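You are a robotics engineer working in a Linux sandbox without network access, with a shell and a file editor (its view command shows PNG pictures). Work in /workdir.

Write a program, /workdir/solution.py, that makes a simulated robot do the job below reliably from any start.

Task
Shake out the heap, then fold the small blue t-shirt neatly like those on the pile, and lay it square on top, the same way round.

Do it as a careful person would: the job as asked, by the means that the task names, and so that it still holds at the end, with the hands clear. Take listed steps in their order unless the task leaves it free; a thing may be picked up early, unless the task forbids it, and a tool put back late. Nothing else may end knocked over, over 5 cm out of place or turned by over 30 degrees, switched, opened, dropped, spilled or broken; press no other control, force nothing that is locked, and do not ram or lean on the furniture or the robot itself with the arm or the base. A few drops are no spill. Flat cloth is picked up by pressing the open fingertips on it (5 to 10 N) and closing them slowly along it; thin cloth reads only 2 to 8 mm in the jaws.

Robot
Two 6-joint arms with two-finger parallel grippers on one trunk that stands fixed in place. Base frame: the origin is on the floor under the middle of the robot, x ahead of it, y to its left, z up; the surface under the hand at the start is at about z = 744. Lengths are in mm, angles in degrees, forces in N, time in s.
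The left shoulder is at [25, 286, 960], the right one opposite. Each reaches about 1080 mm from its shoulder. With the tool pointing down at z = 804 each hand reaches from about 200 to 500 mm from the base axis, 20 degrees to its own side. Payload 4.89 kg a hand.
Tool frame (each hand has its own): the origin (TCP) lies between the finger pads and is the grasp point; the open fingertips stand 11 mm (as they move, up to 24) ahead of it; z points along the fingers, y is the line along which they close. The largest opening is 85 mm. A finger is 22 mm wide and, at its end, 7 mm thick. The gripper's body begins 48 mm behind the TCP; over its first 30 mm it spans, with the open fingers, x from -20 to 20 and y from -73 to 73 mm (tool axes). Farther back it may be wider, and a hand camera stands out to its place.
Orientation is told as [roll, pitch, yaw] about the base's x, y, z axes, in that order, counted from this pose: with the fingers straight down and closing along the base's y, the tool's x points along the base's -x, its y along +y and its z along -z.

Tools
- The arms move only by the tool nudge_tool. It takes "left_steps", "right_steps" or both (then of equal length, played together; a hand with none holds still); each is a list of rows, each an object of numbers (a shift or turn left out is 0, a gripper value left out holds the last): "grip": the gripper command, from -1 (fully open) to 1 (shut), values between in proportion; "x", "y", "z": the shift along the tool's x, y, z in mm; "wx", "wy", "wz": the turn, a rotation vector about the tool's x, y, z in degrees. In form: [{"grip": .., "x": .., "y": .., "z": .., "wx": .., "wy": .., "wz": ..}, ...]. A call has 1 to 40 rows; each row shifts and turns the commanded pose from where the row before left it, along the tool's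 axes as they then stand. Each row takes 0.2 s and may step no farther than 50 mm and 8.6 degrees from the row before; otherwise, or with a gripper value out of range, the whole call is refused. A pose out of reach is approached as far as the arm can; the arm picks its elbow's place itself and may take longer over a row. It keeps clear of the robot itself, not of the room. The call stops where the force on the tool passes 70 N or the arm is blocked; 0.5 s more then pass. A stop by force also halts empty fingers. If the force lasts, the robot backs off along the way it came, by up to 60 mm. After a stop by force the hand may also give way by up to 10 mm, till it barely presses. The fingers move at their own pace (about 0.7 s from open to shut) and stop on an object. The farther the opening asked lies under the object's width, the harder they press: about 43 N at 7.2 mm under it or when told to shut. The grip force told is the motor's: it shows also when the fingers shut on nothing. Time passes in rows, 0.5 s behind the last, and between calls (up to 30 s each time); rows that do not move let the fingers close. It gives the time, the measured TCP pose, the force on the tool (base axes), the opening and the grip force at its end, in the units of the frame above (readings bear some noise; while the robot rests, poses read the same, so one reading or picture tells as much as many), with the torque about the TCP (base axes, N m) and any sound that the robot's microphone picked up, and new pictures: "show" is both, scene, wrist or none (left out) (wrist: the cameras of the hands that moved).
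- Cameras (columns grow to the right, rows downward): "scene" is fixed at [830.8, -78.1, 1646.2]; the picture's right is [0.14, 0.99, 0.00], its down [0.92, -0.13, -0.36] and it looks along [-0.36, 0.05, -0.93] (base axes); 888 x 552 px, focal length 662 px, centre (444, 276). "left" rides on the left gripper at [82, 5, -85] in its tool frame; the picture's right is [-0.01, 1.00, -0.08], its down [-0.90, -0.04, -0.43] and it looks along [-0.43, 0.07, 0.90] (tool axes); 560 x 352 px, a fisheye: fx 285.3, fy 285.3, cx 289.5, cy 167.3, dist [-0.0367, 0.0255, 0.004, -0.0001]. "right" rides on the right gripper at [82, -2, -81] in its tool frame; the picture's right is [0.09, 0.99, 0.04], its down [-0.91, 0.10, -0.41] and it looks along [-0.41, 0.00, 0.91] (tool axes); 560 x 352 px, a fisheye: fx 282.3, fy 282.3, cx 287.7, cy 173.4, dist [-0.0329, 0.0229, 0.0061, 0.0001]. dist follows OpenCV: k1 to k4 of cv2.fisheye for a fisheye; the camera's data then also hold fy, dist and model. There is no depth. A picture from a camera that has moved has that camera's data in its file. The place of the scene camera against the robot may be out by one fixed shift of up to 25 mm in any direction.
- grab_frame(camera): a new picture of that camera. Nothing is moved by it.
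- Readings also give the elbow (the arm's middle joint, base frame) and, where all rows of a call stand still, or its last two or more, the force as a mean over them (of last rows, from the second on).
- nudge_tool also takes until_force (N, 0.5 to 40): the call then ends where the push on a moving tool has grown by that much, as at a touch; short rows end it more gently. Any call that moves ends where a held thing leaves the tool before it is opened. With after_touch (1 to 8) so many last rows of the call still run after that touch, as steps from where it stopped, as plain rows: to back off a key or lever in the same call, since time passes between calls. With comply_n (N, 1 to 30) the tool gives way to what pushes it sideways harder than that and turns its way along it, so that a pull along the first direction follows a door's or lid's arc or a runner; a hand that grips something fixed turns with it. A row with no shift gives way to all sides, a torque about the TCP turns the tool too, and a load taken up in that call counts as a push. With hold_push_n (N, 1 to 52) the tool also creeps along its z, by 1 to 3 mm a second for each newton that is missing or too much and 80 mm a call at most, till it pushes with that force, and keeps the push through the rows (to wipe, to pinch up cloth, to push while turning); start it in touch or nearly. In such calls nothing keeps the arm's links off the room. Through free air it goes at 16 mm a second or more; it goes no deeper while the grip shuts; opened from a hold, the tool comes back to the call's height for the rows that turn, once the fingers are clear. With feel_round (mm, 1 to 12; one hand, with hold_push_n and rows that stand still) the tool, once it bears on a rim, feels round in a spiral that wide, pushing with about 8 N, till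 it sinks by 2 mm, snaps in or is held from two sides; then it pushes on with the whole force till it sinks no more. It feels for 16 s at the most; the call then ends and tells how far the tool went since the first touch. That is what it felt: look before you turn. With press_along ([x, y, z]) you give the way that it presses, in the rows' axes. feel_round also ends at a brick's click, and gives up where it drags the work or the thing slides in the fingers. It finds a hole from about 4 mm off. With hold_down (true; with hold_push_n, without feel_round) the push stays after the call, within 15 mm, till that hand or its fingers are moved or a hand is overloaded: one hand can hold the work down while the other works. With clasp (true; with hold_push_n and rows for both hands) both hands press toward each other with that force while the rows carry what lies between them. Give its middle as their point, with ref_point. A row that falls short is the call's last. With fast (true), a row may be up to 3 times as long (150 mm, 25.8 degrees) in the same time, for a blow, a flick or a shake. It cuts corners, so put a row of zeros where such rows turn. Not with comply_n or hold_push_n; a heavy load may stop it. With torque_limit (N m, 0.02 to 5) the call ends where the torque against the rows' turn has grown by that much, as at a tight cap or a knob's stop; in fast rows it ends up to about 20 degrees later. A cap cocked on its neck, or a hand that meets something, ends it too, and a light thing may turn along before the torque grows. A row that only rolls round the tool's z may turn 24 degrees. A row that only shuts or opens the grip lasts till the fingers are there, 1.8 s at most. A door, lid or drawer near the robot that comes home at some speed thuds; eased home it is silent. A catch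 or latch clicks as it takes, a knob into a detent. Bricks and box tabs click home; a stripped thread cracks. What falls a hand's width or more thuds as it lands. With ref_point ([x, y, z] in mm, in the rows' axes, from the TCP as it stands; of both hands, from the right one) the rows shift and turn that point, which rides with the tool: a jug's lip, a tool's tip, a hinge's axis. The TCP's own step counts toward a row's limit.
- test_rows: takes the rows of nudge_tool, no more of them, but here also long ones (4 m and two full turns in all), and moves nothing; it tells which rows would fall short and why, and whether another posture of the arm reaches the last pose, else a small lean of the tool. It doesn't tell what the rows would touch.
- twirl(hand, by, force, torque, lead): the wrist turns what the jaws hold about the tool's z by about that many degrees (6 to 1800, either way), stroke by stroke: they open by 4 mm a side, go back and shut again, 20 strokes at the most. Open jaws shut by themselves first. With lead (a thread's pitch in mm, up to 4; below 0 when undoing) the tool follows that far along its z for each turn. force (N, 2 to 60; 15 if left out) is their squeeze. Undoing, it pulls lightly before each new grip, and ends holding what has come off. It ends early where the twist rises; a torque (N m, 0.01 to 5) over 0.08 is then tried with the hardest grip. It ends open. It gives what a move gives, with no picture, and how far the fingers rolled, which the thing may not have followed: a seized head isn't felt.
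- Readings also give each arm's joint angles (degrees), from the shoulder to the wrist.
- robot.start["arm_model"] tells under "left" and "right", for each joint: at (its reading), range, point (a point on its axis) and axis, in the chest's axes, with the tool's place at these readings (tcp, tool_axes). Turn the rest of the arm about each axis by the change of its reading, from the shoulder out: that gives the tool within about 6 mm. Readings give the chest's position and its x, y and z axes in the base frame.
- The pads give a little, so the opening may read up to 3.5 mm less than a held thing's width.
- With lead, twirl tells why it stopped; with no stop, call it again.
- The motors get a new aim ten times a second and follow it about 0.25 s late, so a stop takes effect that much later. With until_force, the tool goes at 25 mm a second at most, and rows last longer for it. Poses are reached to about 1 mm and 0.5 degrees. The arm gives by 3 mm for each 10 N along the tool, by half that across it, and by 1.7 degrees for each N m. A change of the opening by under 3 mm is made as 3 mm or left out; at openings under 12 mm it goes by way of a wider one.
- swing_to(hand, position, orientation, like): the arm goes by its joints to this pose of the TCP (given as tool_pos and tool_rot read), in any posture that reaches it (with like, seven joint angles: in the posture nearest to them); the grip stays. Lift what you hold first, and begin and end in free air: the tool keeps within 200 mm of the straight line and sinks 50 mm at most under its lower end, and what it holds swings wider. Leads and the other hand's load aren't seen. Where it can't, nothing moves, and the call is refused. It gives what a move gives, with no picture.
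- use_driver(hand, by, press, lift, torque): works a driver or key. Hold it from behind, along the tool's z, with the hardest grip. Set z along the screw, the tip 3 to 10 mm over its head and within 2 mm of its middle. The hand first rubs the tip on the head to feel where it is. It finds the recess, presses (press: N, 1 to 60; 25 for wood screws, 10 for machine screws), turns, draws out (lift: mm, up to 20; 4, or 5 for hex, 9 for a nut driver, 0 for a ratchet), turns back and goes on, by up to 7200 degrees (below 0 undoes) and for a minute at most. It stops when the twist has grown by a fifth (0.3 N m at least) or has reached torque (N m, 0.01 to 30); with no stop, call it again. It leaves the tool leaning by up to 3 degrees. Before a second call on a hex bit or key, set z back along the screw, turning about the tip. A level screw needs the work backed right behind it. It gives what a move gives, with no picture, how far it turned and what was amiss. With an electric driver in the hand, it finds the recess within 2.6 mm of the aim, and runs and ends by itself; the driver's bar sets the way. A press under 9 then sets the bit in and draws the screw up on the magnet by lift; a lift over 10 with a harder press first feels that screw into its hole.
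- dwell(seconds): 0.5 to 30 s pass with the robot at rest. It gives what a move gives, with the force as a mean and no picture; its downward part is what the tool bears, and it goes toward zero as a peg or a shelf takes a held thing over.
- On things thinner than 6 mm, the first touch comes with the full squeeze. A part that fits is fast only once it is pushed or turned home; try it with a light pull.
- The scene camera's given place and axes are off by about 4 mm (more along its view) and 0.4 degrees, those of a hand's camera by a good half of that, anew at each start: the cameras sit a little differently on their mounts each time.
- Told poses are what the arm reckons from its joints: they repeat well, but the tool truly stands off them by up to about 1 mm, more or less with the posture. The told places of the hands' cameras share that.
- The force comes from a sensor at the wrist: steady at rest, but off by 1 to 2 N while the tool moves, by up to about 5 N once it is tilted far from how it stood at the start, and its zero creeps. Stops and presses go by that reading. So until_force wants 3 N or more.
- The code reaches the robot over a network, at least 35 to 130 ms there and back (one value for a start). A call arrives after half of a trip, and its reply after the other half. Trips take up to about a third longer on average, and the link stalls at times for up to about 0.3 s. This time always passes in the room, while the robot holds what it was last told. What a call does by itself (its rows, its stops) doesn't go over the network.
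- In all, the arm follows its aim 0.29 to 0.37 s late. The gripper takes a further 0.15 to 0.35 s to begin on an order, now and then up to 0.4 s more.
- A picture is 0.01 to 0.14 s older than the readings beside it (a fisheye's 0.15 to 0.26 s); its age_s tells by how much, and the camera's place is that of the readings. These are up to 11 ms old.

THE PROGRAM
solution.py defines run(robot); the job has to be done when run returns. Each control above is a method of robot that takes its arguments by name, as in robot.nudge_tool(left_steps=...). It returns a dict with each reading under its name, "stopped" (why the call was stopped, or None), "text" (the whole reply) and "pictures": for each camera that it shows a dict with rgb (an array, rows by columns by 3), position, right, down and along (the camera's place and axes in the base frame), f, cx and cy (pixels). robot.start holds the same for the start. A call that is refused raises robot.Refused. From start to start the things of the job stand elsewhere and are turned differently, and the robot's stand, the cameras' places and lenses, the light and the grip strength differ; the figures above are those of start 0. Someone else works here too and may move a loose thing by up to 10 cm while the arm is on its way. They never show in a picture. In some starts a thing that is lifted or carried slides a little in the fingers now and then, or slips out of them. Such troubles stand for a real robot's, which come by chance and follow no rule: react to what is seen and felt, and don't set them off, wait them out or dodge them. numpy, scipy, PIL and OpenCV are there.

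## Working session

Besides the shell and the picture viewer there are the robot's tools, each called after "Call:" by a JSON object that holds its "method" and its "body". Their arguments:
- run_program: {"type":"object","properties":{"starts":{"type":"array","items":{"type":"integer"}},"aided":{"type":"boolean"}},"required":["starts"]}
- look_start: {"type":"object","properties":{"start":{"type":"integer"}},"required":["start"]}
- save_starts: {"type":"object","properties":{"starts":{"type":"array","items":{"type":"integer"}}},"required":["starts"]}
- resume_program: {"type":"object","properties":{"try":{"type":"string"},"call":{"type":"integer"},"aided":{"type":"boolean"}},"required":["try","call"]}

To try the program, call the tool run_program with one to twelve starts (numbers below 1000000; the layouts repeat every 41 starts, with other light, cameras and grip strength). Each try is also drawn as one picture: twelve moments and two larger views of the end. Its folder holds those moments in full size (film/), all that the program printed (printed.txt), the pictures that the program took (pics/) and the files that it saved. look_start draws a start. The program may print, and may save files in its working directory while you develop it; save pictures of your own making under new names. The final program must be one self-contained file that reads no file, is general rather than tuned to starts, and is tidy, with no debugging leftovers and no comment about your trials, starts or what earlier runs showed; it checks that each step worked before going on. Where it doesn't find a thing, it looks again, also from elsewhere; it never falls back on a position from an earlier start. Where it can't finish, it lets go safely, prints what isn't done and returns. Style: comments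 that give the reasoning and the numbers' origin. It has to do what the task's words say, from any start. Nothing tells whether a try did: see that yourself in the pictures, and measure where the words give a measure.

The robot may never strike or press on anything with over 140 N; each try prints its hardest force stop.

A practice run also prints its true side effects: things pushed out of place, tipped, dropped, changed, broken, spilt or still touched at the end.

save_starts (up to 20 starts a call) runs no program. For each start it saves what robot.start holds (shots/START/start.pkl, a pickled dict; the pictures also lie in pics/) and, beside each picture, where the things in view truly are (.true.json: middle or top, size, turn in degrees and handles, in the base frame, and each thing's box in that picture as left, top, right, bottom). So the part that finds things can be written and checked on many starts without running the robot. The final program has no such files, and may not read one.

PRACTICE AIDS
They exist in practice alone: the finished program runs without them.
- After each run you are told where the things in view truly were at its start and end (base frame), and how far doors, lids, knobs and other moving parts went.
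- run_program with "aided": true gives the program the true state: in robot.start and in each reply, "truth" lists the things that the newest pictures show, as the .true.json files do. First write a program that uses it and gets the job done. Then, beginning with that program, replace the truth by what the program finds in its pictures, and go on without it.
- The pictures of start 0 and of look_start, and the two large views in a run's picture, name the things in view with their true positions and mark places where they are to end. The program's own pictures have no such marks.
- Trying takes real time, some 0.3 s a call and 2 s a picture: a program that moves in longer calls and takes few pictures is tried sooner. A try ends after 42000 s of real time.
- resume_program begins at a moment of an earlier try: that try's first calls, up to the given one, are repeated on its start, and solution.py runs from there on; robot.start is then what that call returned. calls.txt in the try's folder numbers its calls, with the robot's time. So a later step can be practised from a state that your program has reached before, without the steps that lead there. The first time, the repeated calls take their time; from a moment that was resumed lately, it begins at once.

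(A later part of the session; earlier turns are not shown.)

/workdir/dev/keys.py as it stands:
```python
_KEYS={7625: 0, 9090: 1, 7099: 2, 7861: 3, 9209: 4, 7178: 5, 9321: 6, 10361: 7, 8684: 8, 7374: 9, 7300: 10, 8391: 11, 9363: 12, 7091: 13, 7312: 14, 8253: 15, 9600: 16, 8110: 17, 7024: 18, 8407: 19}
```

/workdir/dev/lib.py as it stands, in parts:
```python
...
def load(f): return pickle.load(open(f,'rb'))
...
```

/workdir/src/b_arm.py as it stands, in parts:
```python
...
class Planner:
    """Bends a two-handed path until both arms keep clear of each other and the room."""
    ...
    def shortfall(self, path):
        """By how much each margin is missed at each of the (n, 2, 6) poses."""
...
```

```bash
cd /workdir; cat src/i_job.py dev/e6.py dev/fake.py dev/t11.py dev/dbg.py dev/mk.sh dev/lib.py dev/stages.py
```

```text
# ---------------------------------------------------------------- the job

WORK_MIDDLE = np.array([520.0, 480.0])  # free table that both hands reach
TUFT = 14.0  # cloth that a pinch takes up on each side of its middle

# Each laying starts with the hem of what hangs just clear of the table and goes farther
# than it sinks, so that the table's drag pulls the cloth smooth.
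ROUGH_LAYING = Laying([(400, 410), (380, 350), (50, 40), (0, 10)],
                      both_sides([(0, 0), (0, 250), (150, 230), (320, 160)]), [(0, -220)], range(70, 121, 10), lean=0)
SHIRT_GROUND = both_sides([(0, 0), (0, 156), (200, 156), (300, 235), (420, 80)])
HEM_LAYING_OUT = Laying([(470, 445), (450, 405), (45, 38), (0, 10)], SHIRT_GROUND, [(0, -145)], range(60, 91, 10))
HEM_LAYING_IN = Laying([(450, 435), (435, 405), (45, 38), (0, 10)], SHIRT_GROUND, [(0, -145), (385, 90)], range(10, 71, 10))
FLAP_LAYING = Laying([(365, 360), (350, 325), (45, 45), (0, 12)],
                     [(0, -200), (0, 205), (230, 205), (230, -40), (325, -110), (130, -228)],
                     [(0, -192), (150, 190)], range(-40, 11, 5))


class Job(Layer):
    def prepare(self):
        """Frees the right arm, then finds the table, the airer, the pile and the heap."""
        self.play([[[560, 400, 1150, 0, 0, 0], self.aim[RIGHT]]])
        # The right hand starts beside or over the airer: it rises and swings about its base.
        turns = np.arange(2.5, 55 - self.reply["right_joint angles"][0], 2.5)
        path = np.tile(self.aim, (len(turns) + 1, 1, 1))
        for pose, turn in zip(path[:, RIGHT], turns):
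            pose[:3] = turned(pose[:3] - ARM_BASE, turn) + ARM_BASE + UP * np.interp(turn, [0, 5, 20], [0, 55, 150])
            pose[5] += turn
        path[-1, RIGHT] = PARKED
        self.play(path)
        cams = [*self.robot.start["pictures"].values(), self.aim_camera(np.array([620, 330, 1200]), (-10, -60))]
        self.feel_table(WORK_MIDDLE)
        self.planner.airer, _ = find_airer(cams, self.table)
        cloths = self.look([570, 100], 540)
        pile = min(cloths, key=lambda c: norm(c.middle - [440, 0]))
        self.pile = Frame(pile.middle, 0)
        self.expected = max(cloths, key=lambda c: c.middle[0]).middle
        self.pile = self.find_pile()

    def look(self, at, height, level=4.0, without_pile=False):
        """The blue things round a place, from two pictures with the same eye point."""
        eye = np.array([*at, self.table + height])
        shots = [(self.aim_camera(eye, (lean, 0)), self.aim.copy()) for lean in (-24, 4)]
        view = TopView(shots, self.table + level)
        hidden = None
        if without_pile:
            corners = self.pile.place(np.array([[1, 1], [1, -1], [-1, 1], [-1, -1]]) * [120, 100])
            eye = shots[0][0]["position"]
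            hidden = np.vstack([corners, corners + (corners - eye[:2]) * 41 / (eye[2] - self.table - 41)])
        return [Cloth(view, mask) for mask in view.cloths(hidden)]

    def find_shirt(self):
        for nearer, height in ((20, 440), (70, 520), (0, 580)):
            cloths = self.look(self.expected - [nearer, 0], height, without_pile=True)
            shirt = max(cloths, key=lambda c: c.area, default=None)
            self.expected = shirt.middle if shirt else WORK_MIDDLE
            if shirt and shirt.whole:
                return shirt
        raise Trouble("the shirt is not in view")

    def find_pile(self, level=37.0):
        pile = min(self.look(self.pile.origin, 400, level), key=lambda c: norm(c.middle - self.pile.origin))
        return Oblong(pile.rim, heading(pile.middle - pile.printed.mean(0)))

    def leaned_clear(self, path):
        """The same places, with the hands leaned as far as the arms' room asks."""
        path = np.array(path)
        return self.planner.refine(path, path, np.tile([Planner.FIXED] * 3 + [0.1] * 3, (len(path), 2, 1)))[0]

    def shake(self, hands, sideways):
        one, other, top = self.leaned_clear([self.shifted(hands, [*side * sideways, -45 * abs(side)]) for side in (1, -1, 0)])
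        if abs(top - self.aim).max() > 3:
            self.play([top])
        self.play([one, one, other, other] * 2 + [top] * 4, fast=True)
        self.check_hold(hands)

    def draw_out(self, shirt, tips):
        """Lifts the shirt by one point of its rim, shakes it and draws it out along the table."""
        for tip in tips:
            inward = shirt.inward(tip)
            grip, top = tip + 20 * inward, np.array([560, 330])
            lift = filled([[*grip, 0, 0, 0, 0], [*(0.75 * grip + 0.25 * top), 300, 0, 0, 0], [*top, 560, 0, 0, 0]])
            down = filled([lift[-1], [500, 280, 470, 0, 0, 0], [490, 690, 70, 0, 0, 0], [490, 760, 10, 0, 0, 0]])
            plan = self.plan_carry({LEFT: np.vstack([lift, down[1:]])}, {LEFT: heading(inward)}, (0, -45, 45, 90))
            if plan:
                break
        else:
            raise Trouble("no edge of the shirt is in reach")
        path = plan[1]
        self.pinch(path, [LEFT], 40, 25)
        self.expected = WORK_MIDDLE + [0, 50]
        self.play(path[2:len(lift) + 1])
        self.check_hold([LEFT])
        self.shake([LEFT], np.array([0, 65]))
        self.lay(path[len(lift) + 1:], [LEFT])

    def spread(self, plan, span, opening, height):
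        """Lifts the shirt by two points, pulls it taut between them, shakes it and lays it out."""
        self.pinch(plan.lift, BOTH, opening, height)
        self.play(plan.lift[2:])
        self.check_hold(BOTH)
        line = self.aim[LEFT, :3] - self.aim[RIGHT, :3]
        wide = plan.down[0].copy()
        wide[LEFT, :3] += 55 * unit(line)
        self.play(self.leaned_clear([wide]), speed=25, until_force=3)
        # 3 N stretch the knit by some 8 mm, which it is given back.
        down = plan.down.copy()
        down[:, LEFT, :3] += (norm(self.aim[LEFT, :3] - self.aim[RIGHT, :3]) - 8 - span) * unit(line)
        down = self.leaned_clear(down)
        self.play(down[:1])
        self.shake(BOTH, 25 * turned(unit(line[:2]), 90))
        self.held, self.trail = down[-2, :, :2], toward(plan.site.angle)
        self.expected = self.held.mean(0) + 180 * self.trail
        self.lay(down[1:], BOTH)

    def spread_roughly(self, shirt, tips):
        """Gives the hand that took the first tip."""
        inward = np.array([shirt.inward(tip) for tip in tips])
        grips = tips + 20 * inward
        order = [0, 1] if (tips[0] - tips[1]) @ toward(75) > 0 else [1, 0]
        left, right = grips[order]
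        self.spread(cheapest(self.pair_plans(left, right, [heading(v) for v in inward[order]], turned(unit(left - right), 90),
                                             ROUGH_LAYING, (0, -45, 45, 90), 445)), 445, 40, 20)
        return order[0]

    def spread_by_hem(self, shirt, hem, turn_over):
        outward = turned(unit([[-1, 1], [-1, -1]]), hem.angle)
        grips = [shirt.nearest(corner + 30 * out) - 14 * out
                 for corner, out in zip(hem.place([[0, HALF_BODY], [0, -HALF_BODY]]), outward)]
        left, right = sorted(grips, key=lambda grip: -grip @ toward(75))
        trail = toward(hem.angle + 180 * turn_over)
        laying = HEM_LAYING_OUT if trail @ turned(left - right, 90) > 0 else HEM_LAYING_IN
        self.spread(cheapest(self.pair_plans(left, right, [hem.angle] * 2, trail, laying, (0, -35, 35), 285)), 285, 32, 12)

    def fold_first_side(self, shirt, hem, yoke, half):
        """Lifted by its fold line, the side falls against the back. The shirt is laid face down."""
        left = shirt.nearest(hem.place([0, half])) + 11 * toward(hem.angle)
        right = yoke.place([-35, half])
        trail = turned(unit(right - left), 90)
        plan = self.last_plan = cheapest(self.pair_plans(left, right, [heading(trail)] * 2, trail, FLAP_LAYING, (0, -25, 25)))
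        self.pinch(plan.lift, BOTH, 32, 12)
        self.expected = plan.site.place([140, 0])
        self.play(np.vstack([plan.lift[2:], plan.down[:1]]))
        self.lay(plan.down[1:], BOTH, 180)
        return Frame(plan.site.place([half - TUFT, 0]), plan.site.angle - 90)

    def fold_second_side(self, shirt, line):
        """line runs along the fold toward the collar, with the side to be folded on its left."""
        rim = line.local(shirt.rim)
        side = rim[rim[:, 1] > 15]
        corner, cuff = side[(side @ [-1, 1]).argmax()], side[(side @ [-0.3, 1]).argmax()]
        grips = np.array([corner + [13, -10], cuff + turned(shirt.inward(line.place(cuff)), -line.angle) * 16])
        self.fold_over(line.place(grips), line.place(grips * [1, -1] + [0, 4]), (0, -30, 30))

    def fold_in_half(self, strip):
        aside = strip.width / 2 - 18
        grips = np.array([[strip.length / 2 - 32, -aside], [strip.length / 2 - 32, aside]])
        self.expected = strip.place([-strip.length / 4, 0])
        self.fold_over(strip.place(grips), strip.place(grips * [-1, 1] - [VARIANT["over"], 0]), (0, -20, 20), 40)

    def carry_plan(self, packet):
        """Pinched through all layers at the corners of its collar end, the packet can't fall open."""
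        v = VARIANT
        inward = np.array([toward(packet.angle + 180 + v["way"]), toward(packet.angle + 180 - v["way"])])
        left, right = packet.place([[packet.length / 2 - v["back"], side * (packet.width / 2 - v["inset"])] for side in (1, -1)])
        hang, top = packet.length - v["back"], 41
        laying = Laying([(hang + 15, top + hang + 35), (hang + 12, top + hang + 5), (0, top + 14)], lean=0)
        site = Frame(self.pile.place([(self.pile.length + packet.length) / 4 - v["back"], 0]), self.pile.angle + 180)
        plan = cheapest(self.pair_plans(left, right, [heading(i) for i in inward], -toward(packet.angle), laying,
                                        (0,), site=site, leans=v["tilt"] * inward))
        return plan, v["sweep"] * inward


VARIANT={}
VARIANTS=[dict(way=0,back=42,inset=20,tilt=10,sweep=20,opening=56,over=0),dict(way=45,back=42,inset=26,tilt=10,sweep=18,opening=56,over=0),
          dict(way=70,back=46,inset=24,tilt=14,sweep=16,opening=40,over=0),dict(way=0,back=36,inset=18,tilt=18,sweep=16,opening=48,over=0)]
def first_fold(s,rough):
    C=[m for m in s.matches(COLLAR) if norm(m[1].origin-rough.place([228,0]))<50 and abs(wrap(m[1].angle-rough.angle))<25]
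    r=rough.local(s.rim); e=r[(abs(r[:,0])<165)&(r[:,1]<-30)]; k,c=np.polyfit(e[:,0],e[:,1],1); edge=Frame(rough.place([0,c]),rough.angle+np.degrees(k))
    r=edge.local(s.rim); hemw=np.ptp(r[r[:,0]<r[:,0].min()+50,1])
    log('first fold: edge',c,np.degrees(k),'bend',np.ptp(e[:,1]-k*e[:,0]),'collar',C and (C[0][0],edge.local(C[0][1].origin)),'hem width',hemw)
    return Frame(edge.place([0,178]),edge.angle)
def run(robot):
    h=int(abs(robot.start['left_tool_pos'][0])*10+abs(robot.start['left_tool_pos'][1])*10); k=_KEYS.get(h,h)
    VARIANT.update(VARIANTS[k%4]); log(k,VARIANT,_os.getcwd())
    b=Job(robot,TABLE_GUESS); _note(robot.start); b.prepare(); log('table',b.table,'bars',vars(b.planner.airer))
    last=[]
    for it in range(13):
        try:
            s=b.find_shirt(); t=_TRUTH.get('shirt'); log('truth',t and {k:t[k] for k in('own_corners','lies_open','neck','top_z')})
            H=s.matches(HEM); prev=last[-1] if last else None
            if prev in('ends','apex'): H=[m for m in H if toward(m[1].angle)@b.trail<-0.7 and m[0]<(12 if s.area>90000 else 7)]
            elif prev=='hem': H=[m for m in H if toward(m[1].angle)@b.trail>0.7 and m[0]<12]
            else: H=[m for m in H if m[0]<6]
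            log('area',s.area,'print',s.print_area,'hem',H and H[0][0])
            if b.reply['clock']>420 and prev not in('first','second','half','miss'): return
            if prev=='first':
                axis=first_fold(s,axis); last.append('second'); log(last); b.fold_second_side(s,axis); continue
            if prev=='second':
                axis=Oblong(s.rim,axis.angle); log('strip',vars(axis)); last.append('half'); log(last); b.fold_in_half(axis); continue
            if prev in('half','miss'):
                o=Oblong(max(b.look(s.middle,380,18,True),key=lambda c:c.area).rim,axis.angle+180); log('packet',vars(o)); last.append('carry'); log(last,VARIANT)
                b.pile=b.find_pile(); log('pile',vars(b.pile)); plan,sweep=b.carry_plan(o)
                b.pinch(plan.lift,BOTH,VARIANT['opening'],24,sweep,9); hook(b,'pinched')
                n=int(np.argmax(plan.lift[2:,0,2]>b.table+130))+3; b.play(plan.lift[2:n],120); hook(b,'lifted'); z=[c[2]-b.table for c in _TRUTH['shirt']['own_corners']]; log('lifted',b.aim[0,2]-b.table,z)
                if min(z[:2])<60:
                    last.append('miss'); back=plan.lift[:n][::-1].copy(); back[-2,:,2]+=14; b.lay(back,BOTH,120); k+=1; VARIANT.update(VARIANTS[k%4])
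                    if last.count('miss')>2: b.find_shirt(); return
                    continue
                b.play(np.vstack([plan.lift[n:],plan.down[:1]]),120); hook(b,'over'); b.lay(plan.down[1:],BOTH,80)
                log('result',vars(b.find_pile(55))); log(_TRUTH)
                dump('side',cams=[b.aim_camera(np.array([*(b.pile.origin+d),b.table+260]),l) for d,l in(([0,250],(-20,-45)),([230,60],(-60,-10)))]); return
            if H:
                hem=H[0][1]; loc=hem.local(s.rim); length=loc[abs(loc[:,1])<80,0].max()
                if length>400 and s.print_area>3000:
                    Y=[m for m in s.matches(YOKE) if norm(m[1].origin-hem.place([LENGTH,0]))<45 and m[0]<5]; log('flat',length,Y and (Y[0][0],hem.local(Y[0][1].origin),wrap(Y[0][1].angle-hem.angle)))
                    yoke=Y[0][1] if Y else Frame(hem.place([LENGTH,0]),hem.angle)
                    last.append('first'); log(last); axis=b.fold_first_side(s,hem,yoke,86); continue
                up=s.print_area>3000 if length>400 else hem.local(s.printed)[:,0].mean()<length-45 if s.print_area>20 else not (prev=='apex' and before>40)
                last.append('hem'); log(last,length,up); b.spread_by_hem(s,hem,not up)
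            elif prev=='ends' or last[-2:]==['ends','apex']:
                apex=s.rim[(s.rim@b.trail).argmax()]; line=unit(b.held[0]-b.held[1])
                ends=[s.nearest(b.held[0]+40*line),s.nearest(b.held[1]-40*line)]
                last.append('apex'); log(last); before=s.print_area; hand=b.spread_roughly(s,np.array([apex,max(ends,key=lambda e:norm(e-apex)) if prev=='ends' else ends[hand]]))
            elif prev=='draw' and (norm(np.subtract(*s.ends()))>400 or last[-2:]==['draw']*2):
                last.append('ends'); log(last); b.spread_roughly(s,s.ends())
            else:
                tips=[min(s.ends(),key=lambda p:p[1])] if prev=='draw' else [p for p in s.tips() if norm(p-b.pile.origin)>190]
                last.append('draw'); log(last); b.draw_out(s,tips)
        except Trouble as e:
            log('TROUBLE',e,_tb.format_exc()); last.append('trouble'); b.put_down()
"""Kinematic stand-in for the robot, to catch errors before a costly try."""
import pickle,numpy as np
from scipy.spatial.transform import Rotation as Rot
class Fake:
    class Refused(Exception): pass
    def __init__(s,start,pics):
        s.start=pickle.load(open(f'/workdir/shots/{start}/start.pkl','rb')); s.st=dict(s.start); s.pics=pics
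        s.R={h:Rot.from_euler('xyz',s.st[h+'_tool_rot'],degrees=True).as_matrix()@np.diag([-1.,1,-1]) for h in('left','right')}
        s.mount={}
        for h in s.R:
            c=s.start['pictures'][h]; s.mount[h]={k:s.R[h].T@(c[k]-(np.array(s.st[h+'_tool_pos']) if k=='position' else 0)) for k in('position','right','down','along')}
    def nudge_tool(s,left_steps=None,right_steps=None,**o):
        s.st['stopped']=None; k=3 if o.get('fast') else 1
        for h,rows in(('left',left_steps),('right',right_steps)):
            if not rows: continue
            assert len(rows)<=40
            for i,r in enumerate(rows):
                d=np.array([r.get(a,0) for a in 'xyz'],float); w=np.array([r.get('w'+a,0) for a in 'xyz'],float)
                if np.linalg.norm(d)>50*k or np.linalg.norm(w)>8.6*k: raise s.Refused(f'row too long {d} {w}')
                s.st[h+'_tool_pos']=(s.st[h+'_tool_pos']+s.R[h]@d).tolist(); s.R[h]=s.R[h]@Rot.from_rotvec(w,degrees=True).as_matrix()
                if 'grip' in r: s.st[h+'_grip_width']=max(3,(1-r['grip'])*42.5)
                if 'until_force' in o and i>=len(rows)//2-1: s.st['stopped']='force as was asked'; break
            s.st[h+'_tool_rot']=Rot.from_matrix(s.R[h]@np.diag([-1.,1,-1])).as_euler('xyz',degrees=True).tolist(); n=len(rows)
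        s.st['clock']=round(s.st['clock']+0.2*n+0.6,1); return dict(s.st)
    def dwell(s,seconds): s.st['stopped']=None; return dict(s.st)
    def test_rows(s,**k): return {'text':'every row is in reach'}
    def grab_frame(s,camera):
        c=dict(s.start['pictures'][camera])
        if camera!='scene':
            for k,v in s.mount[camera].items(): c[k]=s.R[camera]@v+(np.array(s.st[camera+'_tool_pos']) if k=='position' else 0)
        truth=s.pics(s,c); return {'pictures':{camera:c},'truth':truth}
"""Dry run of the planning for each action on drawn shirts."""
import os,fake,pickle,sys,numpy as np
os.makedirs('/tmp/w',exist_ok=True); src=open('../solution.py').read(); L=pickle.load(open('layouts.pkl','rb')); os.chdir('/tmp/w'); exec(compile(src,'/workdir/solution.py','exec'))
def hook(*a): pass
CUT=both_sides(NECKLINE+[(-115,247),(-191,193),(-178,156),(-430,156)])
class V: pass
def drawn(poly):
    v=V(); v.points=np.moveaxis(np.indices(CELLS),0,-1)*CELL+CORNER; m=np.zeros(CELLS,np.uint8); cv2.fillPoly(m,[to_cell(poly)[:,::-1].round().astype(np.int32)],1)
    v.seen=np.ones(CELLS,bool); v.blue=m*0.2; return Cloth(v,m>0)
def home(b): b.travel([[560,450,1100,0,0,0],PARKED])
def tail():
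    _LOG.flush(); return [l.strip() for l in open('log.txt') if '] plan' in l]
for k in map(int,sys.argv[1:]):
  for over in (0,1):
    l=L[k]; b=Job(fake.Fake(k,None),l['table']); b.play([[[560,450,1100,0,0,0],PARKED]]); b.planner.airer=Frame(l['bars'][0,0,:2],heading(l['bars'][1,1]-l['bars'][0,1])); b.pile=Frame(l['c'],l['az']); b.pile.length=215; b.find_pile=lambda:b.pile
    VARIANT.update(VARIANTS[(k+over)%4]); n=len(tail()); print('---',k,over,VARIANT['way'],end=' ')
    try:
        s=drawn(np.array([[490,320],[430,500],[480,770],[560,500]])); b.spread_roughly(s,s.ends()); home(b)
        hem=Frame(b.held.mean(0)+300*b.trail,heading(-b.trail)); s=drawn(hem.place(np.array(CUT)+[430,0])); b.spread_by_hem(s,hem,over); home(b)
        hem=Frame(b.held.mean(0)-12*b.trail,heading(b.trail)); s=drawn(hem.place(np.array(CUT)+[430,0]))
        f=b.fold_first_side(s,hem,Frame(hem.place([430,0]),hem.angle),86); home(b)
        P=np.array(CUT)+[228,0]; P[:,1]=np.maximum(P[:,1],-89); b.fold_second_side(drawn(f.place(P)),Frame(f.place([0,89]),f.angle)); home(b)
        s=drawn(f.place([[228,90],[-202,90],[-202,-90],[228,-90]])); b.fold_in_half(Oblong(s.rim,f.angle)); home(b)
        s=drawn(f.place([[15,90],[-202,90],[-202,-90],[15,-90]])); b.carry_plan(Oblong(s.rim,f.angle+180))
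    except Trouble as e: print('TROUBLE',e)
    T=[t.split('s ',1)[1] for t in tail()[n:]]; print([t.split(',')[0].strip('(') for t in T],T[-1].replace('.0',''))
    if os.environ.get('V'): print('\n'.join(T).replace('.0',''))
# ---- development logging
import time as _time, pickle as _pickle, os as _os, traceback as _tb
_LOG=open("log.txt","w"); _T0=_time.time(); _N=[0]; _TRUTH={}
np.set_printoptions(precision=1,suppress=True,linewidth=200)
def log(*a): print(f"[{_time.time()-_T0:.0f}s]",*a,flush=True,file=_LOG)
def _note(r):
    for t in r.get('truth') or []:
        if t['name'].startswith('small'): _TRUTH['shirt']=t
    P=[t for t in r.get('truth') or [] if t['name'].startswith('folded')]
    if P: _TRUTH['pile']=P
def dump(tag,**k):
    _N[0]+=1; _pickle.dump(dict(k,truth=dict(_TRUTH)),open(f'd{_N[0]:03d}_{tag}.pkl','wb')); log('dump',_N[0],tag)
_send=Body.send; _B=[None]
def _send2(s,rows,**o):
    _B[0]=s; _send(s,rows,**o); r=s.reply; H=list(rows); m=s.measured()
    log(f"  clk {r['clock']} n={len(rows[H[0]])} {o or ''}",*[f"{'LR'[h]} {m[h].round(1).tolist()} F{s.reading('force')[h].tolist()} w{s.reading('grip_width')[h]}" for h in H],(r['stopped'] or '')[:70])
Body.send=_send2
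def _pic(s,camera):
    _B[0]=s; r=s.robot.grab_frame(camera=camera); _note(r); return r['pictures'][camera]
Body.picture=_pic
_tv=TopView.__init__
def _tv2(s,shots,height,*a,**k):
    _tv(s,shots,height,*a,**k); dump('look',shots=shots,table=_B[0].table,level=height)
TopView.__init__=_tv2
_ir=Body.in_reach
def _ir2(s,path):
    ok=_ir(s,path)
    if not ok: log('NOT IN REACH',path[[len(path)//2,-1]].round().tolist())
    return ok
Body.in_reach=_ir2
_pc=Handler.plan_carry
def _pc2(s,*a,**k):
    t=_time.time(); p=_pc(s,*a,**k); log('plan %.1fs'%(_time.time()-t),p and (round(p[0]),p[1][[1,-2]].round().tolist())); return p
Handler.plan_carry=_pc2
def hook(s,tag): dump('hang_'+tag,left=s.picture('left'),right=s.picture('right'),scene=s.picture('scene'),aim=s.aim.copy())
_ch=cheapest
def cheapest(plans):
    p=_ch(plans); log('CHOSEN',round(p.cost),p.lift[1][:,[0,1,3,4,5]].round().astype(int).tolist(),p.down[-2][:,[0,1,3,4,5]].round().astype(int).tolist(),'turn',round(p.turn)); return p
cd /workdir/dev; cat ../src/[a-y]_*.py dbg.py keys.py "$@" > ../solution.py
import glob,pickle,sys,os,time
exec(''.join(open(f).read() for f in sorted(glob.glob('/workdir/src/[a-y]_*.py'))))
def load(f): return pickle.load(open(f,'rb'))
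def save(im,name='m0'): cv2.imwrite(f'/workdir/pics/{name}.png',im[...,::-1])
def grid(ims,cols):
    h=max(i.shape[0] for i in ims);w=max(i.shape[1] for i in ims);r=(len(ims)+cols-1)//cols
    W=np.zeros((h*r,w*cols,3),np.uint8)
    for k,i in enumerate(ims): W[k//cols*h:k//cols*h+i.shape[0],k%cols*w:k%cols*w+i.shape[1]]=i
    return W
def px(p): return tuple(int(round(v)) for v in to_cell(p)[::-1])
def text(im,t,at=(3,12)):
    cv2.putText(im,t,at,0,0.42,(0,0,0),3); cv2.putText(im,t,at,0,0.42,(255,255,255),1); return im
from lib import *
import re
def crop(im,x0=250,x1=880,y0=130,y1=830):
    a,b=px([x0,y0]),px([x1,y1]); return np.ascontiguousarray(im[max(a[1],0):b[1],max(a[0],0):b[0]])
def around(v,c,r,scale=1.0):
    n=int(r*scale); g=np.moveaxis(np.indices((n,n)),0,-1)*(2/scale)+np.array(c[:2])-r
    return sample(v,to_cell(g)[...,::-1])
def tile(f,marks=True,r=300,scale=0.7,label=''):
    d=load(f);v=TopView(d['shots'],d.get('level',d['table']+4));im=v.rgb.copy();t=d['truth'].get('shirt')
    if t and marks:
        for p,c in zip(t['own_corners']+[t['neck']],[(255,0,0),(255,0,255),(255,255,0),(255,255,255),(0,255,0)]): cv2.circle(im,px(p),2,c,-1)
    eye=d['shots'][0][0]['position'][:2]; C=[v.points[m] for m in v.cloths()]
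    c=min([(p.min(0)+p.max(0))/2 for p in C],key=lambda c:norm(c-eye),default=eye)
    return text(around(im,c,r,scale),re.sub(r'.*start(\d+)/d0*(\d+)_.*',r'\1:\2 ',f)+label)
def labels(r):
    out={};n=None
    for l in open(f'/workdir/runs/{r}/log.txt'):
        m=re.search(r'dump (\d+) look',l)
        if m: n=int(m[1]); out[n]=''
        m=re.search(r"\] \['.*?(\w+)'\]",l) or re.search(r'ACT (\w+)',l)
        if m and n: out[n]+=m[1]+' '
        if 'TROUBLE' in l and n: out[n]+='!'
    return out
if __name__=='__main__':
    ims=[];n=int(sys.argv[2]);skip=int(sys.argv[3])
    for r in sys.argv[4:]:
        L=labels(r); T=[tile(f'/workdir/runs/{r}/d{k:03d}_look.pkl',label=L[k],scale=min(1,6.6/n)) for k in list(L)[skip:][:n]]
        ims+=T+[T[0]*0]*(n-len(T))
    save(grid(ims,n),sys.argv[1])
```

View /workdir/start0/pics/000_scene.png

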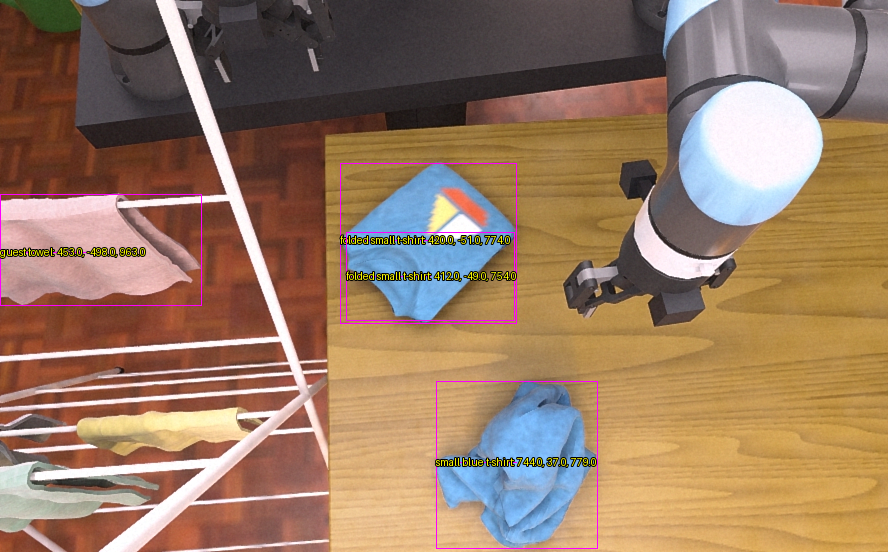

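```bash
cd /workdir/dev; sh mk.sh e6.py; export OMP_NUM_THREADS=1; sed -i "s#/tmp/w'#/tmp/w'+str(os.getpid())#g" t11.py; (time python3 t11.py 0 1 2 3 4 5 > /tmp/o1.txt 2>&1 &  python3 t11.py 6 7 8 9 10 11 > /tmp/o2.txt 2>&1; wait); cat /tmp/o1.txt /tmp/o2.txt | cut -c1-260; python3 -c "
import pickle,numpy as np
np.set_printoptions(precision=0,suppress=True)
L=pickle.load(open('layouts.pkl','rb'))
for k in L:
    l=L[k];print(k,l['bars'][0,0],l['bars'][0,1],round(l['table']),l['c'],round(l['az']))
"
```

```text
--- 0 0 0 TROUBLE the fold is out of reach
['9', '161', '85', 'None'] None
--- 0 1 45 TROUBLE the fold is out of reach
['9', '70', '66', 'None'] None
--- 1 0 45 TROUBLE the fold is out of reach
['15', '164', '246', 'None'] None
--- 1 1 70 TROUBLE the fold is out of reach
['15', '88', '91', 'None'] None
--- 2 0 70 TROUBLE the fold is out of reach
['9', 'None', 'None', '85', '149', 'None'] None
--- 2 1 0 TROUBLE the fold is out of reach
['9', '67', '62', 'None'] None
--- 3 0 0 TROUBLE the fold is out of reach
['6', '110', '86', 'None'] None
--- 3 1 0 TROUBLE the fold is out of reach
['6', '54', '81', 'None'] None
--- 4 0 0 TROUBLE the fold is out of reach
['19', '204', '264', 'None'] None
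--- 4 1 45 TROUBLE the fold is out of reach
['19', '106', '105', 'None'] None
--- 5 0 45 TROUBLE the fold is out of reach
['4', '157', '121', 'None'] None
--- 5 1 70 TROUBLE the fold is out of reach
['4', '41', '87', 'None'] None
--- 6 0 70 TROUBLE the shirt is out of the two hands' reach
['20', '274', 'None', 'None', 'None', 'None', 'None', 'None'] None
--- 6 1 0 TROUBLE the fold is out of reach
['20', '126', '138', 'None'] None
--- 7 0 0 TROUBLE the fold is out of reach
['4', '256', '216', 'None'] None
--- 7 1 0 TROUBLE the fold is out of reach
['4', '45', '116', 'None'] None
--- 8 0 0 TROUBLE the shirt is out of the two hands' reach
['18', '285', 'None', 'None', 'None', 'None', 'None', 'None'] None
--- 8 1 45 TROUBLE the fold is out of reach
['18', '106', '551', '163', 'None'] None
--- 9 0 45 TROUBLE the shirt is out of the two hands' reach
['21', '257', 'None', 'None', 'None', 'None', 'None', 'None'] None
--- 9 1 70 TROUBLE the fold is out of reach
['21', '97', '105', 'None'] None
--- 10 0 70 TROUBLE the shirt is out of the two hands' reach
['6', '139', 'None', 'None', 'None', 'None', 'None', 'None'] None
--- 10 1 0 TROUBLE the fold is out of reach
['6', '58', '68', 'None'] None
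--- 11 0 0 TROUBLE the fold is out of reach
['23', '208', '152', 'None'] None
--- 11 1 0 TROUBLE the fold is out of reach
['23', '92', '64', 'None'] None
0 [ 596. -236.  722.] [ 386. -258. 1297.] 744 [420. -51.] -49
1 [ 612. -194.  722.] [ 402. -215. 1297.] 744 [374.   0.] 13
2 [ 590. -276.  711.] [ 380. -254. 1286.] 733 [414. -56.] -7
3 [ 634. -216.  724.] [ 423. -217. 1299.] 746 [381. -41.] -7
4 [ 614. -152.  721.] [ 409. -203. 1296.] 743 [432.  24.] 37
5 [ 680. -186.  722.] [ 470. -207. 1297.] 744 [445.  -3.] 1
6 [ 632. -150.  718.] [ 422. -171. 1293.] 740 [410.  43.] 30
7 [ 712. -150.  721.] [ 504. -188. 1296.] 743 [453.  37.] -5
8 [ 652. -116.  716.] [ 447. -165. 1290.] 738 [417.  64.] 2
9 [ 664. -134.  723.] [ 453. -134. 1298.] 745 [488.  42.] -17
10 [ 640. -190.  720.] [ 430. -209. 1295.] 742 [538.  -1.] -57
11 [ 604. -226.  724.] [ 394. -204. 1299.] 746 [386. -32.] -1
real	1m32.735s
user	1m31.063s
sys	0m1.016s
```

```bash
cd /workdir/dev; export OMP_NUM_THREADS=1; python3 stages.py m0 9 3 007_start{0,3,4,5,6,9}
```

```text
(no output)
```

View /workdir/pics/m0.png

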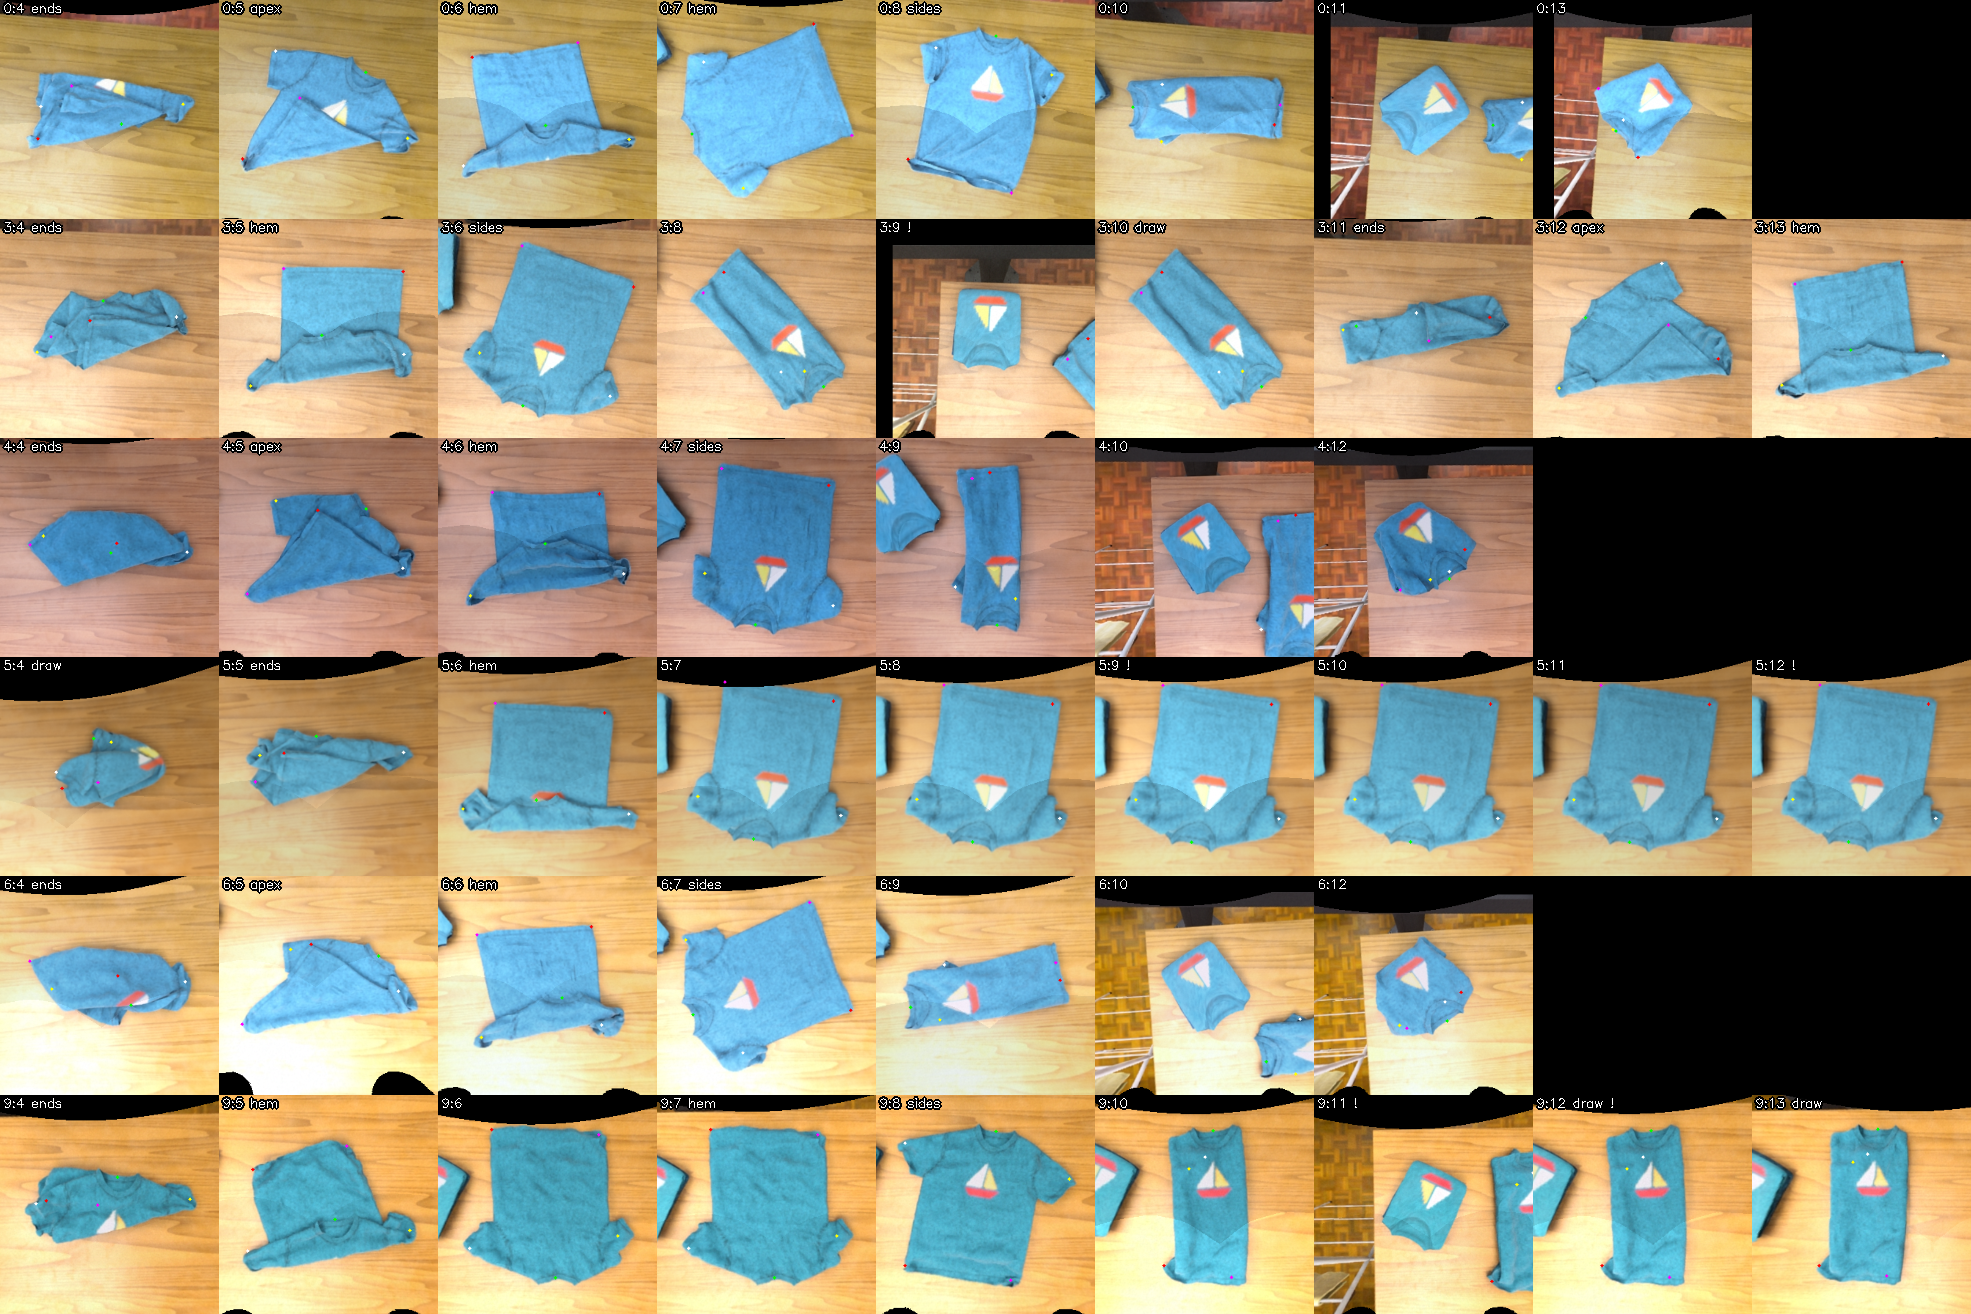

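```bash
cd /workdir/dev; export OMP_NUM_THREADS=1; cat > why.py <<'E'
LN=['foot','shoulder','upper','elbow','fore','w1','w2','grip','knuck','fing','cam']
NAMES=['apart_L'+n for n in LN[1:]]
for h in 'LR': NAMES+=[h+n for n in['far','near','radius','pitch-','pitch+','swing','roll','lift']+['over_'+LN[i] for i in(5,7,8,10)]+['self_'+n for n in LN[6:]]+['airer_'+n for n in LN[3:]]]
def why(pl,path):
    s=pl.shortfall(path); return [(NAMES[j],int(s[:,j].argmax()),round(s[:,j].max())) for j in np.argsort(-s.max(0))[:4] if s[:,j].max()>2]
_rf=Planner.refine
def _rf2(s,path,wish,weight,level=None,evenness=1.0):
    r=_rf(s,path,wish,weight,level,evenness)
    if level and 1 in level and os.environ.get('W'): print('   try n',len(path),'cost',round(r[1]),'short',round(r[2]),why(s,r[0]),r[0][[1,-2]].round().astype(int).tolist())
    return r
Planner.refine=_rf2
E
sed -i "s#^def hook(\*a): pass#def hook(*a): pass\nexec(open('/workdir/dev/why.py').read())#" t11.py; W=1 V=1 python3 t11.py 0 | cut -c1-330
```

```text
--- 0 0 0    try n 19 cost 5 short 0 [] [[[481, 748, 744, 0, 0, 2], [490, 342, 744, -1, 0, -2]], [[710, 642, 754, 0, 0, 1], [710, 198, 754, 3, -8, -3]]]
   try n 23 cost 174 short 1 [] [[[420, 565, 744, 0, 1, 90], [421, 275, 744, 0, -1, 90]], [[553, 571, 754, -9, 5, 30], [307, 429, 754, -15, -1, 30]]]
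   try n 23 cost 156 short 1 [] [[[420, 565, 744, 0, 0, -90], [421, 275, 744, 0, -1, 90]], [[553, 571, 754, -5, -3, -137], [307, 429, 754, -16, -1, 29]]]
   try n 20 cost 79 short 1 [] [[[512, 549, 744, 0, 0, 120], [705, 216, 744, 5, -7, 120]], [[736, 330, 756, 1, -21, -15], [364, 430, 756, -8, 1, -15]]]
   try n 20 cost 79 short 1 [] [[[512, 549, 744, 0, 1, 95], [705, 216, 744, 5, -7, 120]], [[736, 330, 756, 1, -21, -40], [364, 430, 756, -8, 1, -15]]]
   try n 11 cost 26028 short 47 [('apart_Lfing', 1, 47), ('Lover_cam', 1, 25), ('apart_Lcam', 1, 23), ('Rairer_elbow', 1, 23)] [[[675, 122, 744, 36, 16, 15], [677, 123, 744, -18, -11, -15]], [[703, 226, 758, -42, -35, -9], [704, 224, 758, 36, 10, 0]]]
   try n 11 cost 32110 short 46 [('apart_Lfing', 4, 46), ('Lover_cam', 1, 29), ('Rairer_elbow', 6, 26), ('apart_Lcam', 1, 24)] [[[675, 122, 744, 37, 21, 15], [677, 123, 744, -15, -15, 195]], [[703, 226, 758, -33, -44, 4], [704, 224, 758, 44, 22, 197]]]
   try n 11 cost 30723 short 46 [('apart_Lfing', 6, 46), ('apart_Lcam', 1, 23), ('apart_Lknuck', 2, 18), ('Rairer_elbow', 6, 16)] [[[675, 122, 744, 47, 8, 165], [677, 123, 744, -15, -15, 195]], [[703, 226, 758, -45, -25, 142], [704, 224, 758, 44, -25, 172]]]
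   try n 11 cost 35035 short 47 [('apart_Lfing', 1, 47), ('Rairer_elbow', 1, 38), ('apart_Lcam', 1, 24), ('apart_Lknuck', 1, 19)] [[[675, 122, 744, 40, -28, 135], [677, 123, 744, -18, -9, 135]], [[703, 226, 758, 15, -56, 145], [704, 224, 758, -10, 7, 130]]]
   try n 11 cost 31811 short 46 [('apart_Lfing', 5, 46), ('Rairer_elbow', 9, 25), ('apart_Lcam', 1, 20), ('apart_Lknuck', 2, 17)] [[[675, 122, 744, 47, 0, 165], [677, 123, 744, -16, -13, 165]], [[703, 226, 758, 28, -51, 163], [704, 224, 758, -9, 8, 135]]]
TROUBLE the fold is out of reach
['9', '161', '85', 'None'] None
(9, [[[481, 748, 744, -0, -0, 2], [490, 342, 744, -1, 0, -2]], [[710, 642, 754, -0, 0, 1], [710, 198, 754, 3, -8, -3]]])
(161, [[[420, 565, 744, 0, 0, -90], [421, 275, 744, 0, -1, 90]], [[553, 571, 754, -5, -3, -137], [307, 429, 754, -16, -1, 29]]])
(85, [[[512, 549, 744, 0, -0, 120], [705, 216, 744, 5, -7, 120]], [[736, 330, 756, 1, -21, -15], [364, 430, 756, -8, 1, -15]]])
None
--- 0 1 45    try n 19 cost 5 short 0 [] [[[481, 748, 744, 0, 0, 2], [490, 342, 744, -1, 0, -2]], [[710, 642, 754, 0, 0, 1], [710, 198, 754, 3, -8, -3]]]
   try n 21 cost 65 short 0 [] [[[420, 565, 744, 0, 3, 90], [421, 275, 744, 0, 0, 90]], [[755, 480, 754, -30, 6, 80], [705, 200, 754, 1, -7, 80]]]
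   try n 21 cost 65 short 0 [] [[[420, 565, 744, 0, 3, -90], [421, 275, 744, 0, 0, 90]], [[755, 480, 754, -30, 6, -100], [705, 200, 754, 1, -7, 80]]]
   try n 19 cost 62 short 0 [] [[[717, 265, 744, 5, -1, -10], [340, 333, 744, -4, 1, -10]], [[735, 330, 756, 0, -22, -15], [365, 430, 756, -8, 1, -15]]]
   try n 19 cost 65 short 0 [] [[[717, 265, 744, 5, -1, -10], [340, 333, 744, -3, 1, 170]], [[735, 330, 756, 2, -19, -15], [365, 430, 756, -6, 0, 165]]]
   try n 11 cost 26028 short 47 [('apart_Lfing', 1, 47), ('Lover_cam', 1, 25), ('apart_Lcam', 1, 23), ('Rairer_elbow', 1, 23)] [[[675, 122, 744, 36, 16, 15], [677, 123, 744, -18, -11, -15]], [[703, 226, 758, -42, -35, -9], [704, 224, 758, 36, 10, 0]]]
   try n 11 cost 32110 short 46 [('apart_Lfing', 4, 46), ('Lover_cam', 1, 29), ('Rairer_elbow', 6, 26), ('apart_Lcam', 1, 24)] [[[675, 122, 744, 37, 21, 15], [677, 123, 744, -15, -15, 195]], [[703, 226, 758, -33, -44, 4], [704, 224, 758, 44, 22, 197]]]
   try n 11 cost 30723 short 46 [('apart_Lfing', 6, 46), ('apart_Lcam', 1, 23), ('apart_Lknuck', 2, 18), ('Rairer_elbow', 6, 16)] [[[675, 122, 744, 47, 8, 165], [677, 123, 744, -15, -15, 195]], [[703, 226, 758, -45, -25, 142], [704, 224, 758, 44, -25, 172]]]
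   try n 11 cost 35035 short 47 [('apart_Lfing', 1, 47), ('Rairer_elbow', 1, 38), ('apart_Lcam', 1, 24), ('apart_Lknuck', 1, 19)] [[[675, 122, 744, 40, -28, 135], [677, 123, 744, -18, -9, 135]], [[703, 226, 758, 15, -56, 145], [704, 224, 758, -10, 7, 130]]]
   try n 11 cost 31811 short 46 [('apart_Lfing', 5, 46), ('Rairer_elbow', 9, 25), ('apart_Lcam', 1, 20), ('apart_Lknuck', 2, 17)] [[[675, 122, 744, 47, 0, 165], [677, 123, 744, -16, -13, 165]], [[703, 226, 758, 28, -51, 163], [704, 224, 758, -9, 8, 135]]]
TROUBLE the fold is out of reach
['9', '70', '66', 'None'] None
(9, [[[481, 748, 744, -0, -0, 2], [490, 342, 744, -1, 0, -2]], [[710, 642, 754, -0, 0, 1], [710, 198, 754, 3, -8, -3]]])
(70, [[[420, 565, 744, -0, 3, 90], [421, 275, 744, -0, -0, 90]], [[755, 480, 754, -30, 6, 80], [705, 200, 754, 1, -7, 80]]])
(66, [[[717, 265, 744, 5, -1, -10], [340, 333, 744, -4, 1, -10]], [[735, 330, 756, 0, -22, -15], [365, 430, 756, -8, 1, -15]]])
None
```

```bash
cd /workdir/dev; export OMP_NUM_THREADS=1; python3 - <<'E'
p='/workdir/src/i_job.py'; s=open(p).read()
s=s.replace("""        corner, cuff = side[(side @ [-1, 1]).argmax()], side[(side @ [-0.3, 1]).argmax()]
""","""        corner = side[(side @ [-1, 1]).argmax()]
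        sleeve = side[side[:, 0] > corner[0] + 200]
        cuff = sleeve[(sleeve @ [-0.3, 1]).argmax()]
""")
open(p,'w').write(s)
E
cat > dry.sh <<'E'
cd /workdir/dev; export OMP_NUM_THREADS=1
python3 t11.py 0 1 2 3 4 8 > /tmp/o1.txt 2>&1 &  python3 t11.py 5 6 7 9 10 11 > /tmp/o2.txt 2>&1; wait; cat /tmp/o1.txt /tmp/o2.txt | cut -c1-${1:-200}
E
sed -i "s#print('TROUBLE',e)#print('TROUBLE',end=' ')#" t11.py; sh mk.sh e6.py; sh dry.sh
```

```text
--- 0 0 0 ['9', '161', '85', '108', '149', '109'] (109, [[[705, 337, 744, -16, -19, -105], [669, 202, 744, -9, -5, 75]], [[516, -56, 799, -15, 1, -139], [410, -147, 799, 2, 6, 41]]])
--- 0 1 45 TROUBLE ['9', '70', '66', '108', '149', 'None'] None
--- 1 0 45 TROUBLE ['15', '164', '246', 'None'] None
--- 1 1 70 TROUBLE ['15', '88', '91', 'None'] None
--- 2 0 70 ['9', 'None', 'None', '85', '149', '99', '125', '118'] (118, [[[700, 335, 733, -8, -11, -35], [666, 207, 733, 38, 17, 185]], [[484, 2, 788, -6, -13, -27], [468, -129, 788, 11, 8, 187]]])
--- 2 1 0 TROUBLE ['9', '67', '62', '99', '125', 'None'] None
--- 3 0 0 ['6', '110', '86', '117', '119', '136'] (136, [[[711, 358, 746, -21, -10, -105], [674, 219, 746, -14, 4, 75]], [[461, 22, 801, -21, -4, -96], [445, -121, 801, 1, 3, 84]]])
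--- 3 1 0 ['6', '54', '81', '117', '119', '41'] (41, [[[705, 357, 746, -14, -14, -105], [669, 222, 746, -9, 2, 75]], [[455, 21, 801, -11, -9, -96], [439, -118, 801, 1, 5, 84]]])
--- 4 0 0 TROUBLE ['19', '204', '264', 'None'] None
--- 4 1 45 TROUBLE ['19', '106', '105', 'None'] None
--- 8 0 0 TROUBLE ['18', '285', 'None', 'None', 'None', 'None', 'None', 'None'] None
--- 8 1 45 TROUBLE ['18', '106', '551', '163', 'None'] None
--- 5 0 45 ['4', '157', '121', '62', '108', '13'] (13, [[[703, 372, 744, -9, -5, -60], [670, 248, 744, -5, 9, 30]], [[510, 62, 799, -7, -7, -44], [513, -66, 799, 1, 8, 46]]])
--- 5 1 70 ['4', '41', '87', '62', '108', '9'] (9, [[[700, 375, 744, -8, -11, -35], [666, 247, 744, -0, 14, 5]], [[506, 64, 799, -5, -14, -19], [509, -68, 799, 2, 9, 21]]])
--- 6 0 70 TROUBLE ['20', '274', 'None', 'None', 'None', 'None', 'None', 'None'] None
--- 6 1 0 TROUBLE ['20', '126', '138', 'None'] None
--- 7 0 0 TROUBLE ['4', '256', '216', 'None'] None
--- 7 1 0 TROUBLE ['4', '45', '116', 'None'] None
--- 9 0 45 TROUBLE ['21', '257', 'None', 'None', 'None', 'None', 'None', 'None'] None
--- 9 1 70 ['21', '97', '105', '138', '168', '43'] (43, [[[700, 395, 745, -8, -11, -35], [666, 267, 745, 19, 16, 5]], [[567, 87, 800, -8, -12, -37], [529, -39, 800, 13, 5, 3]]])
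--- 10 0 70 TROUBLE ['6', '139', 'None', 'None', 'None', 'None', 'None', 'None'] None
--- 10 1 0 TROUBLE ['6', '58', '68', '103', '99', 'None'] None
--- 11 0 0 TROUBLE ['23', '208', '152', 'None'] None
--- 11 1 0 TROUBLE ['23', '92', '64', 'None'] None
```

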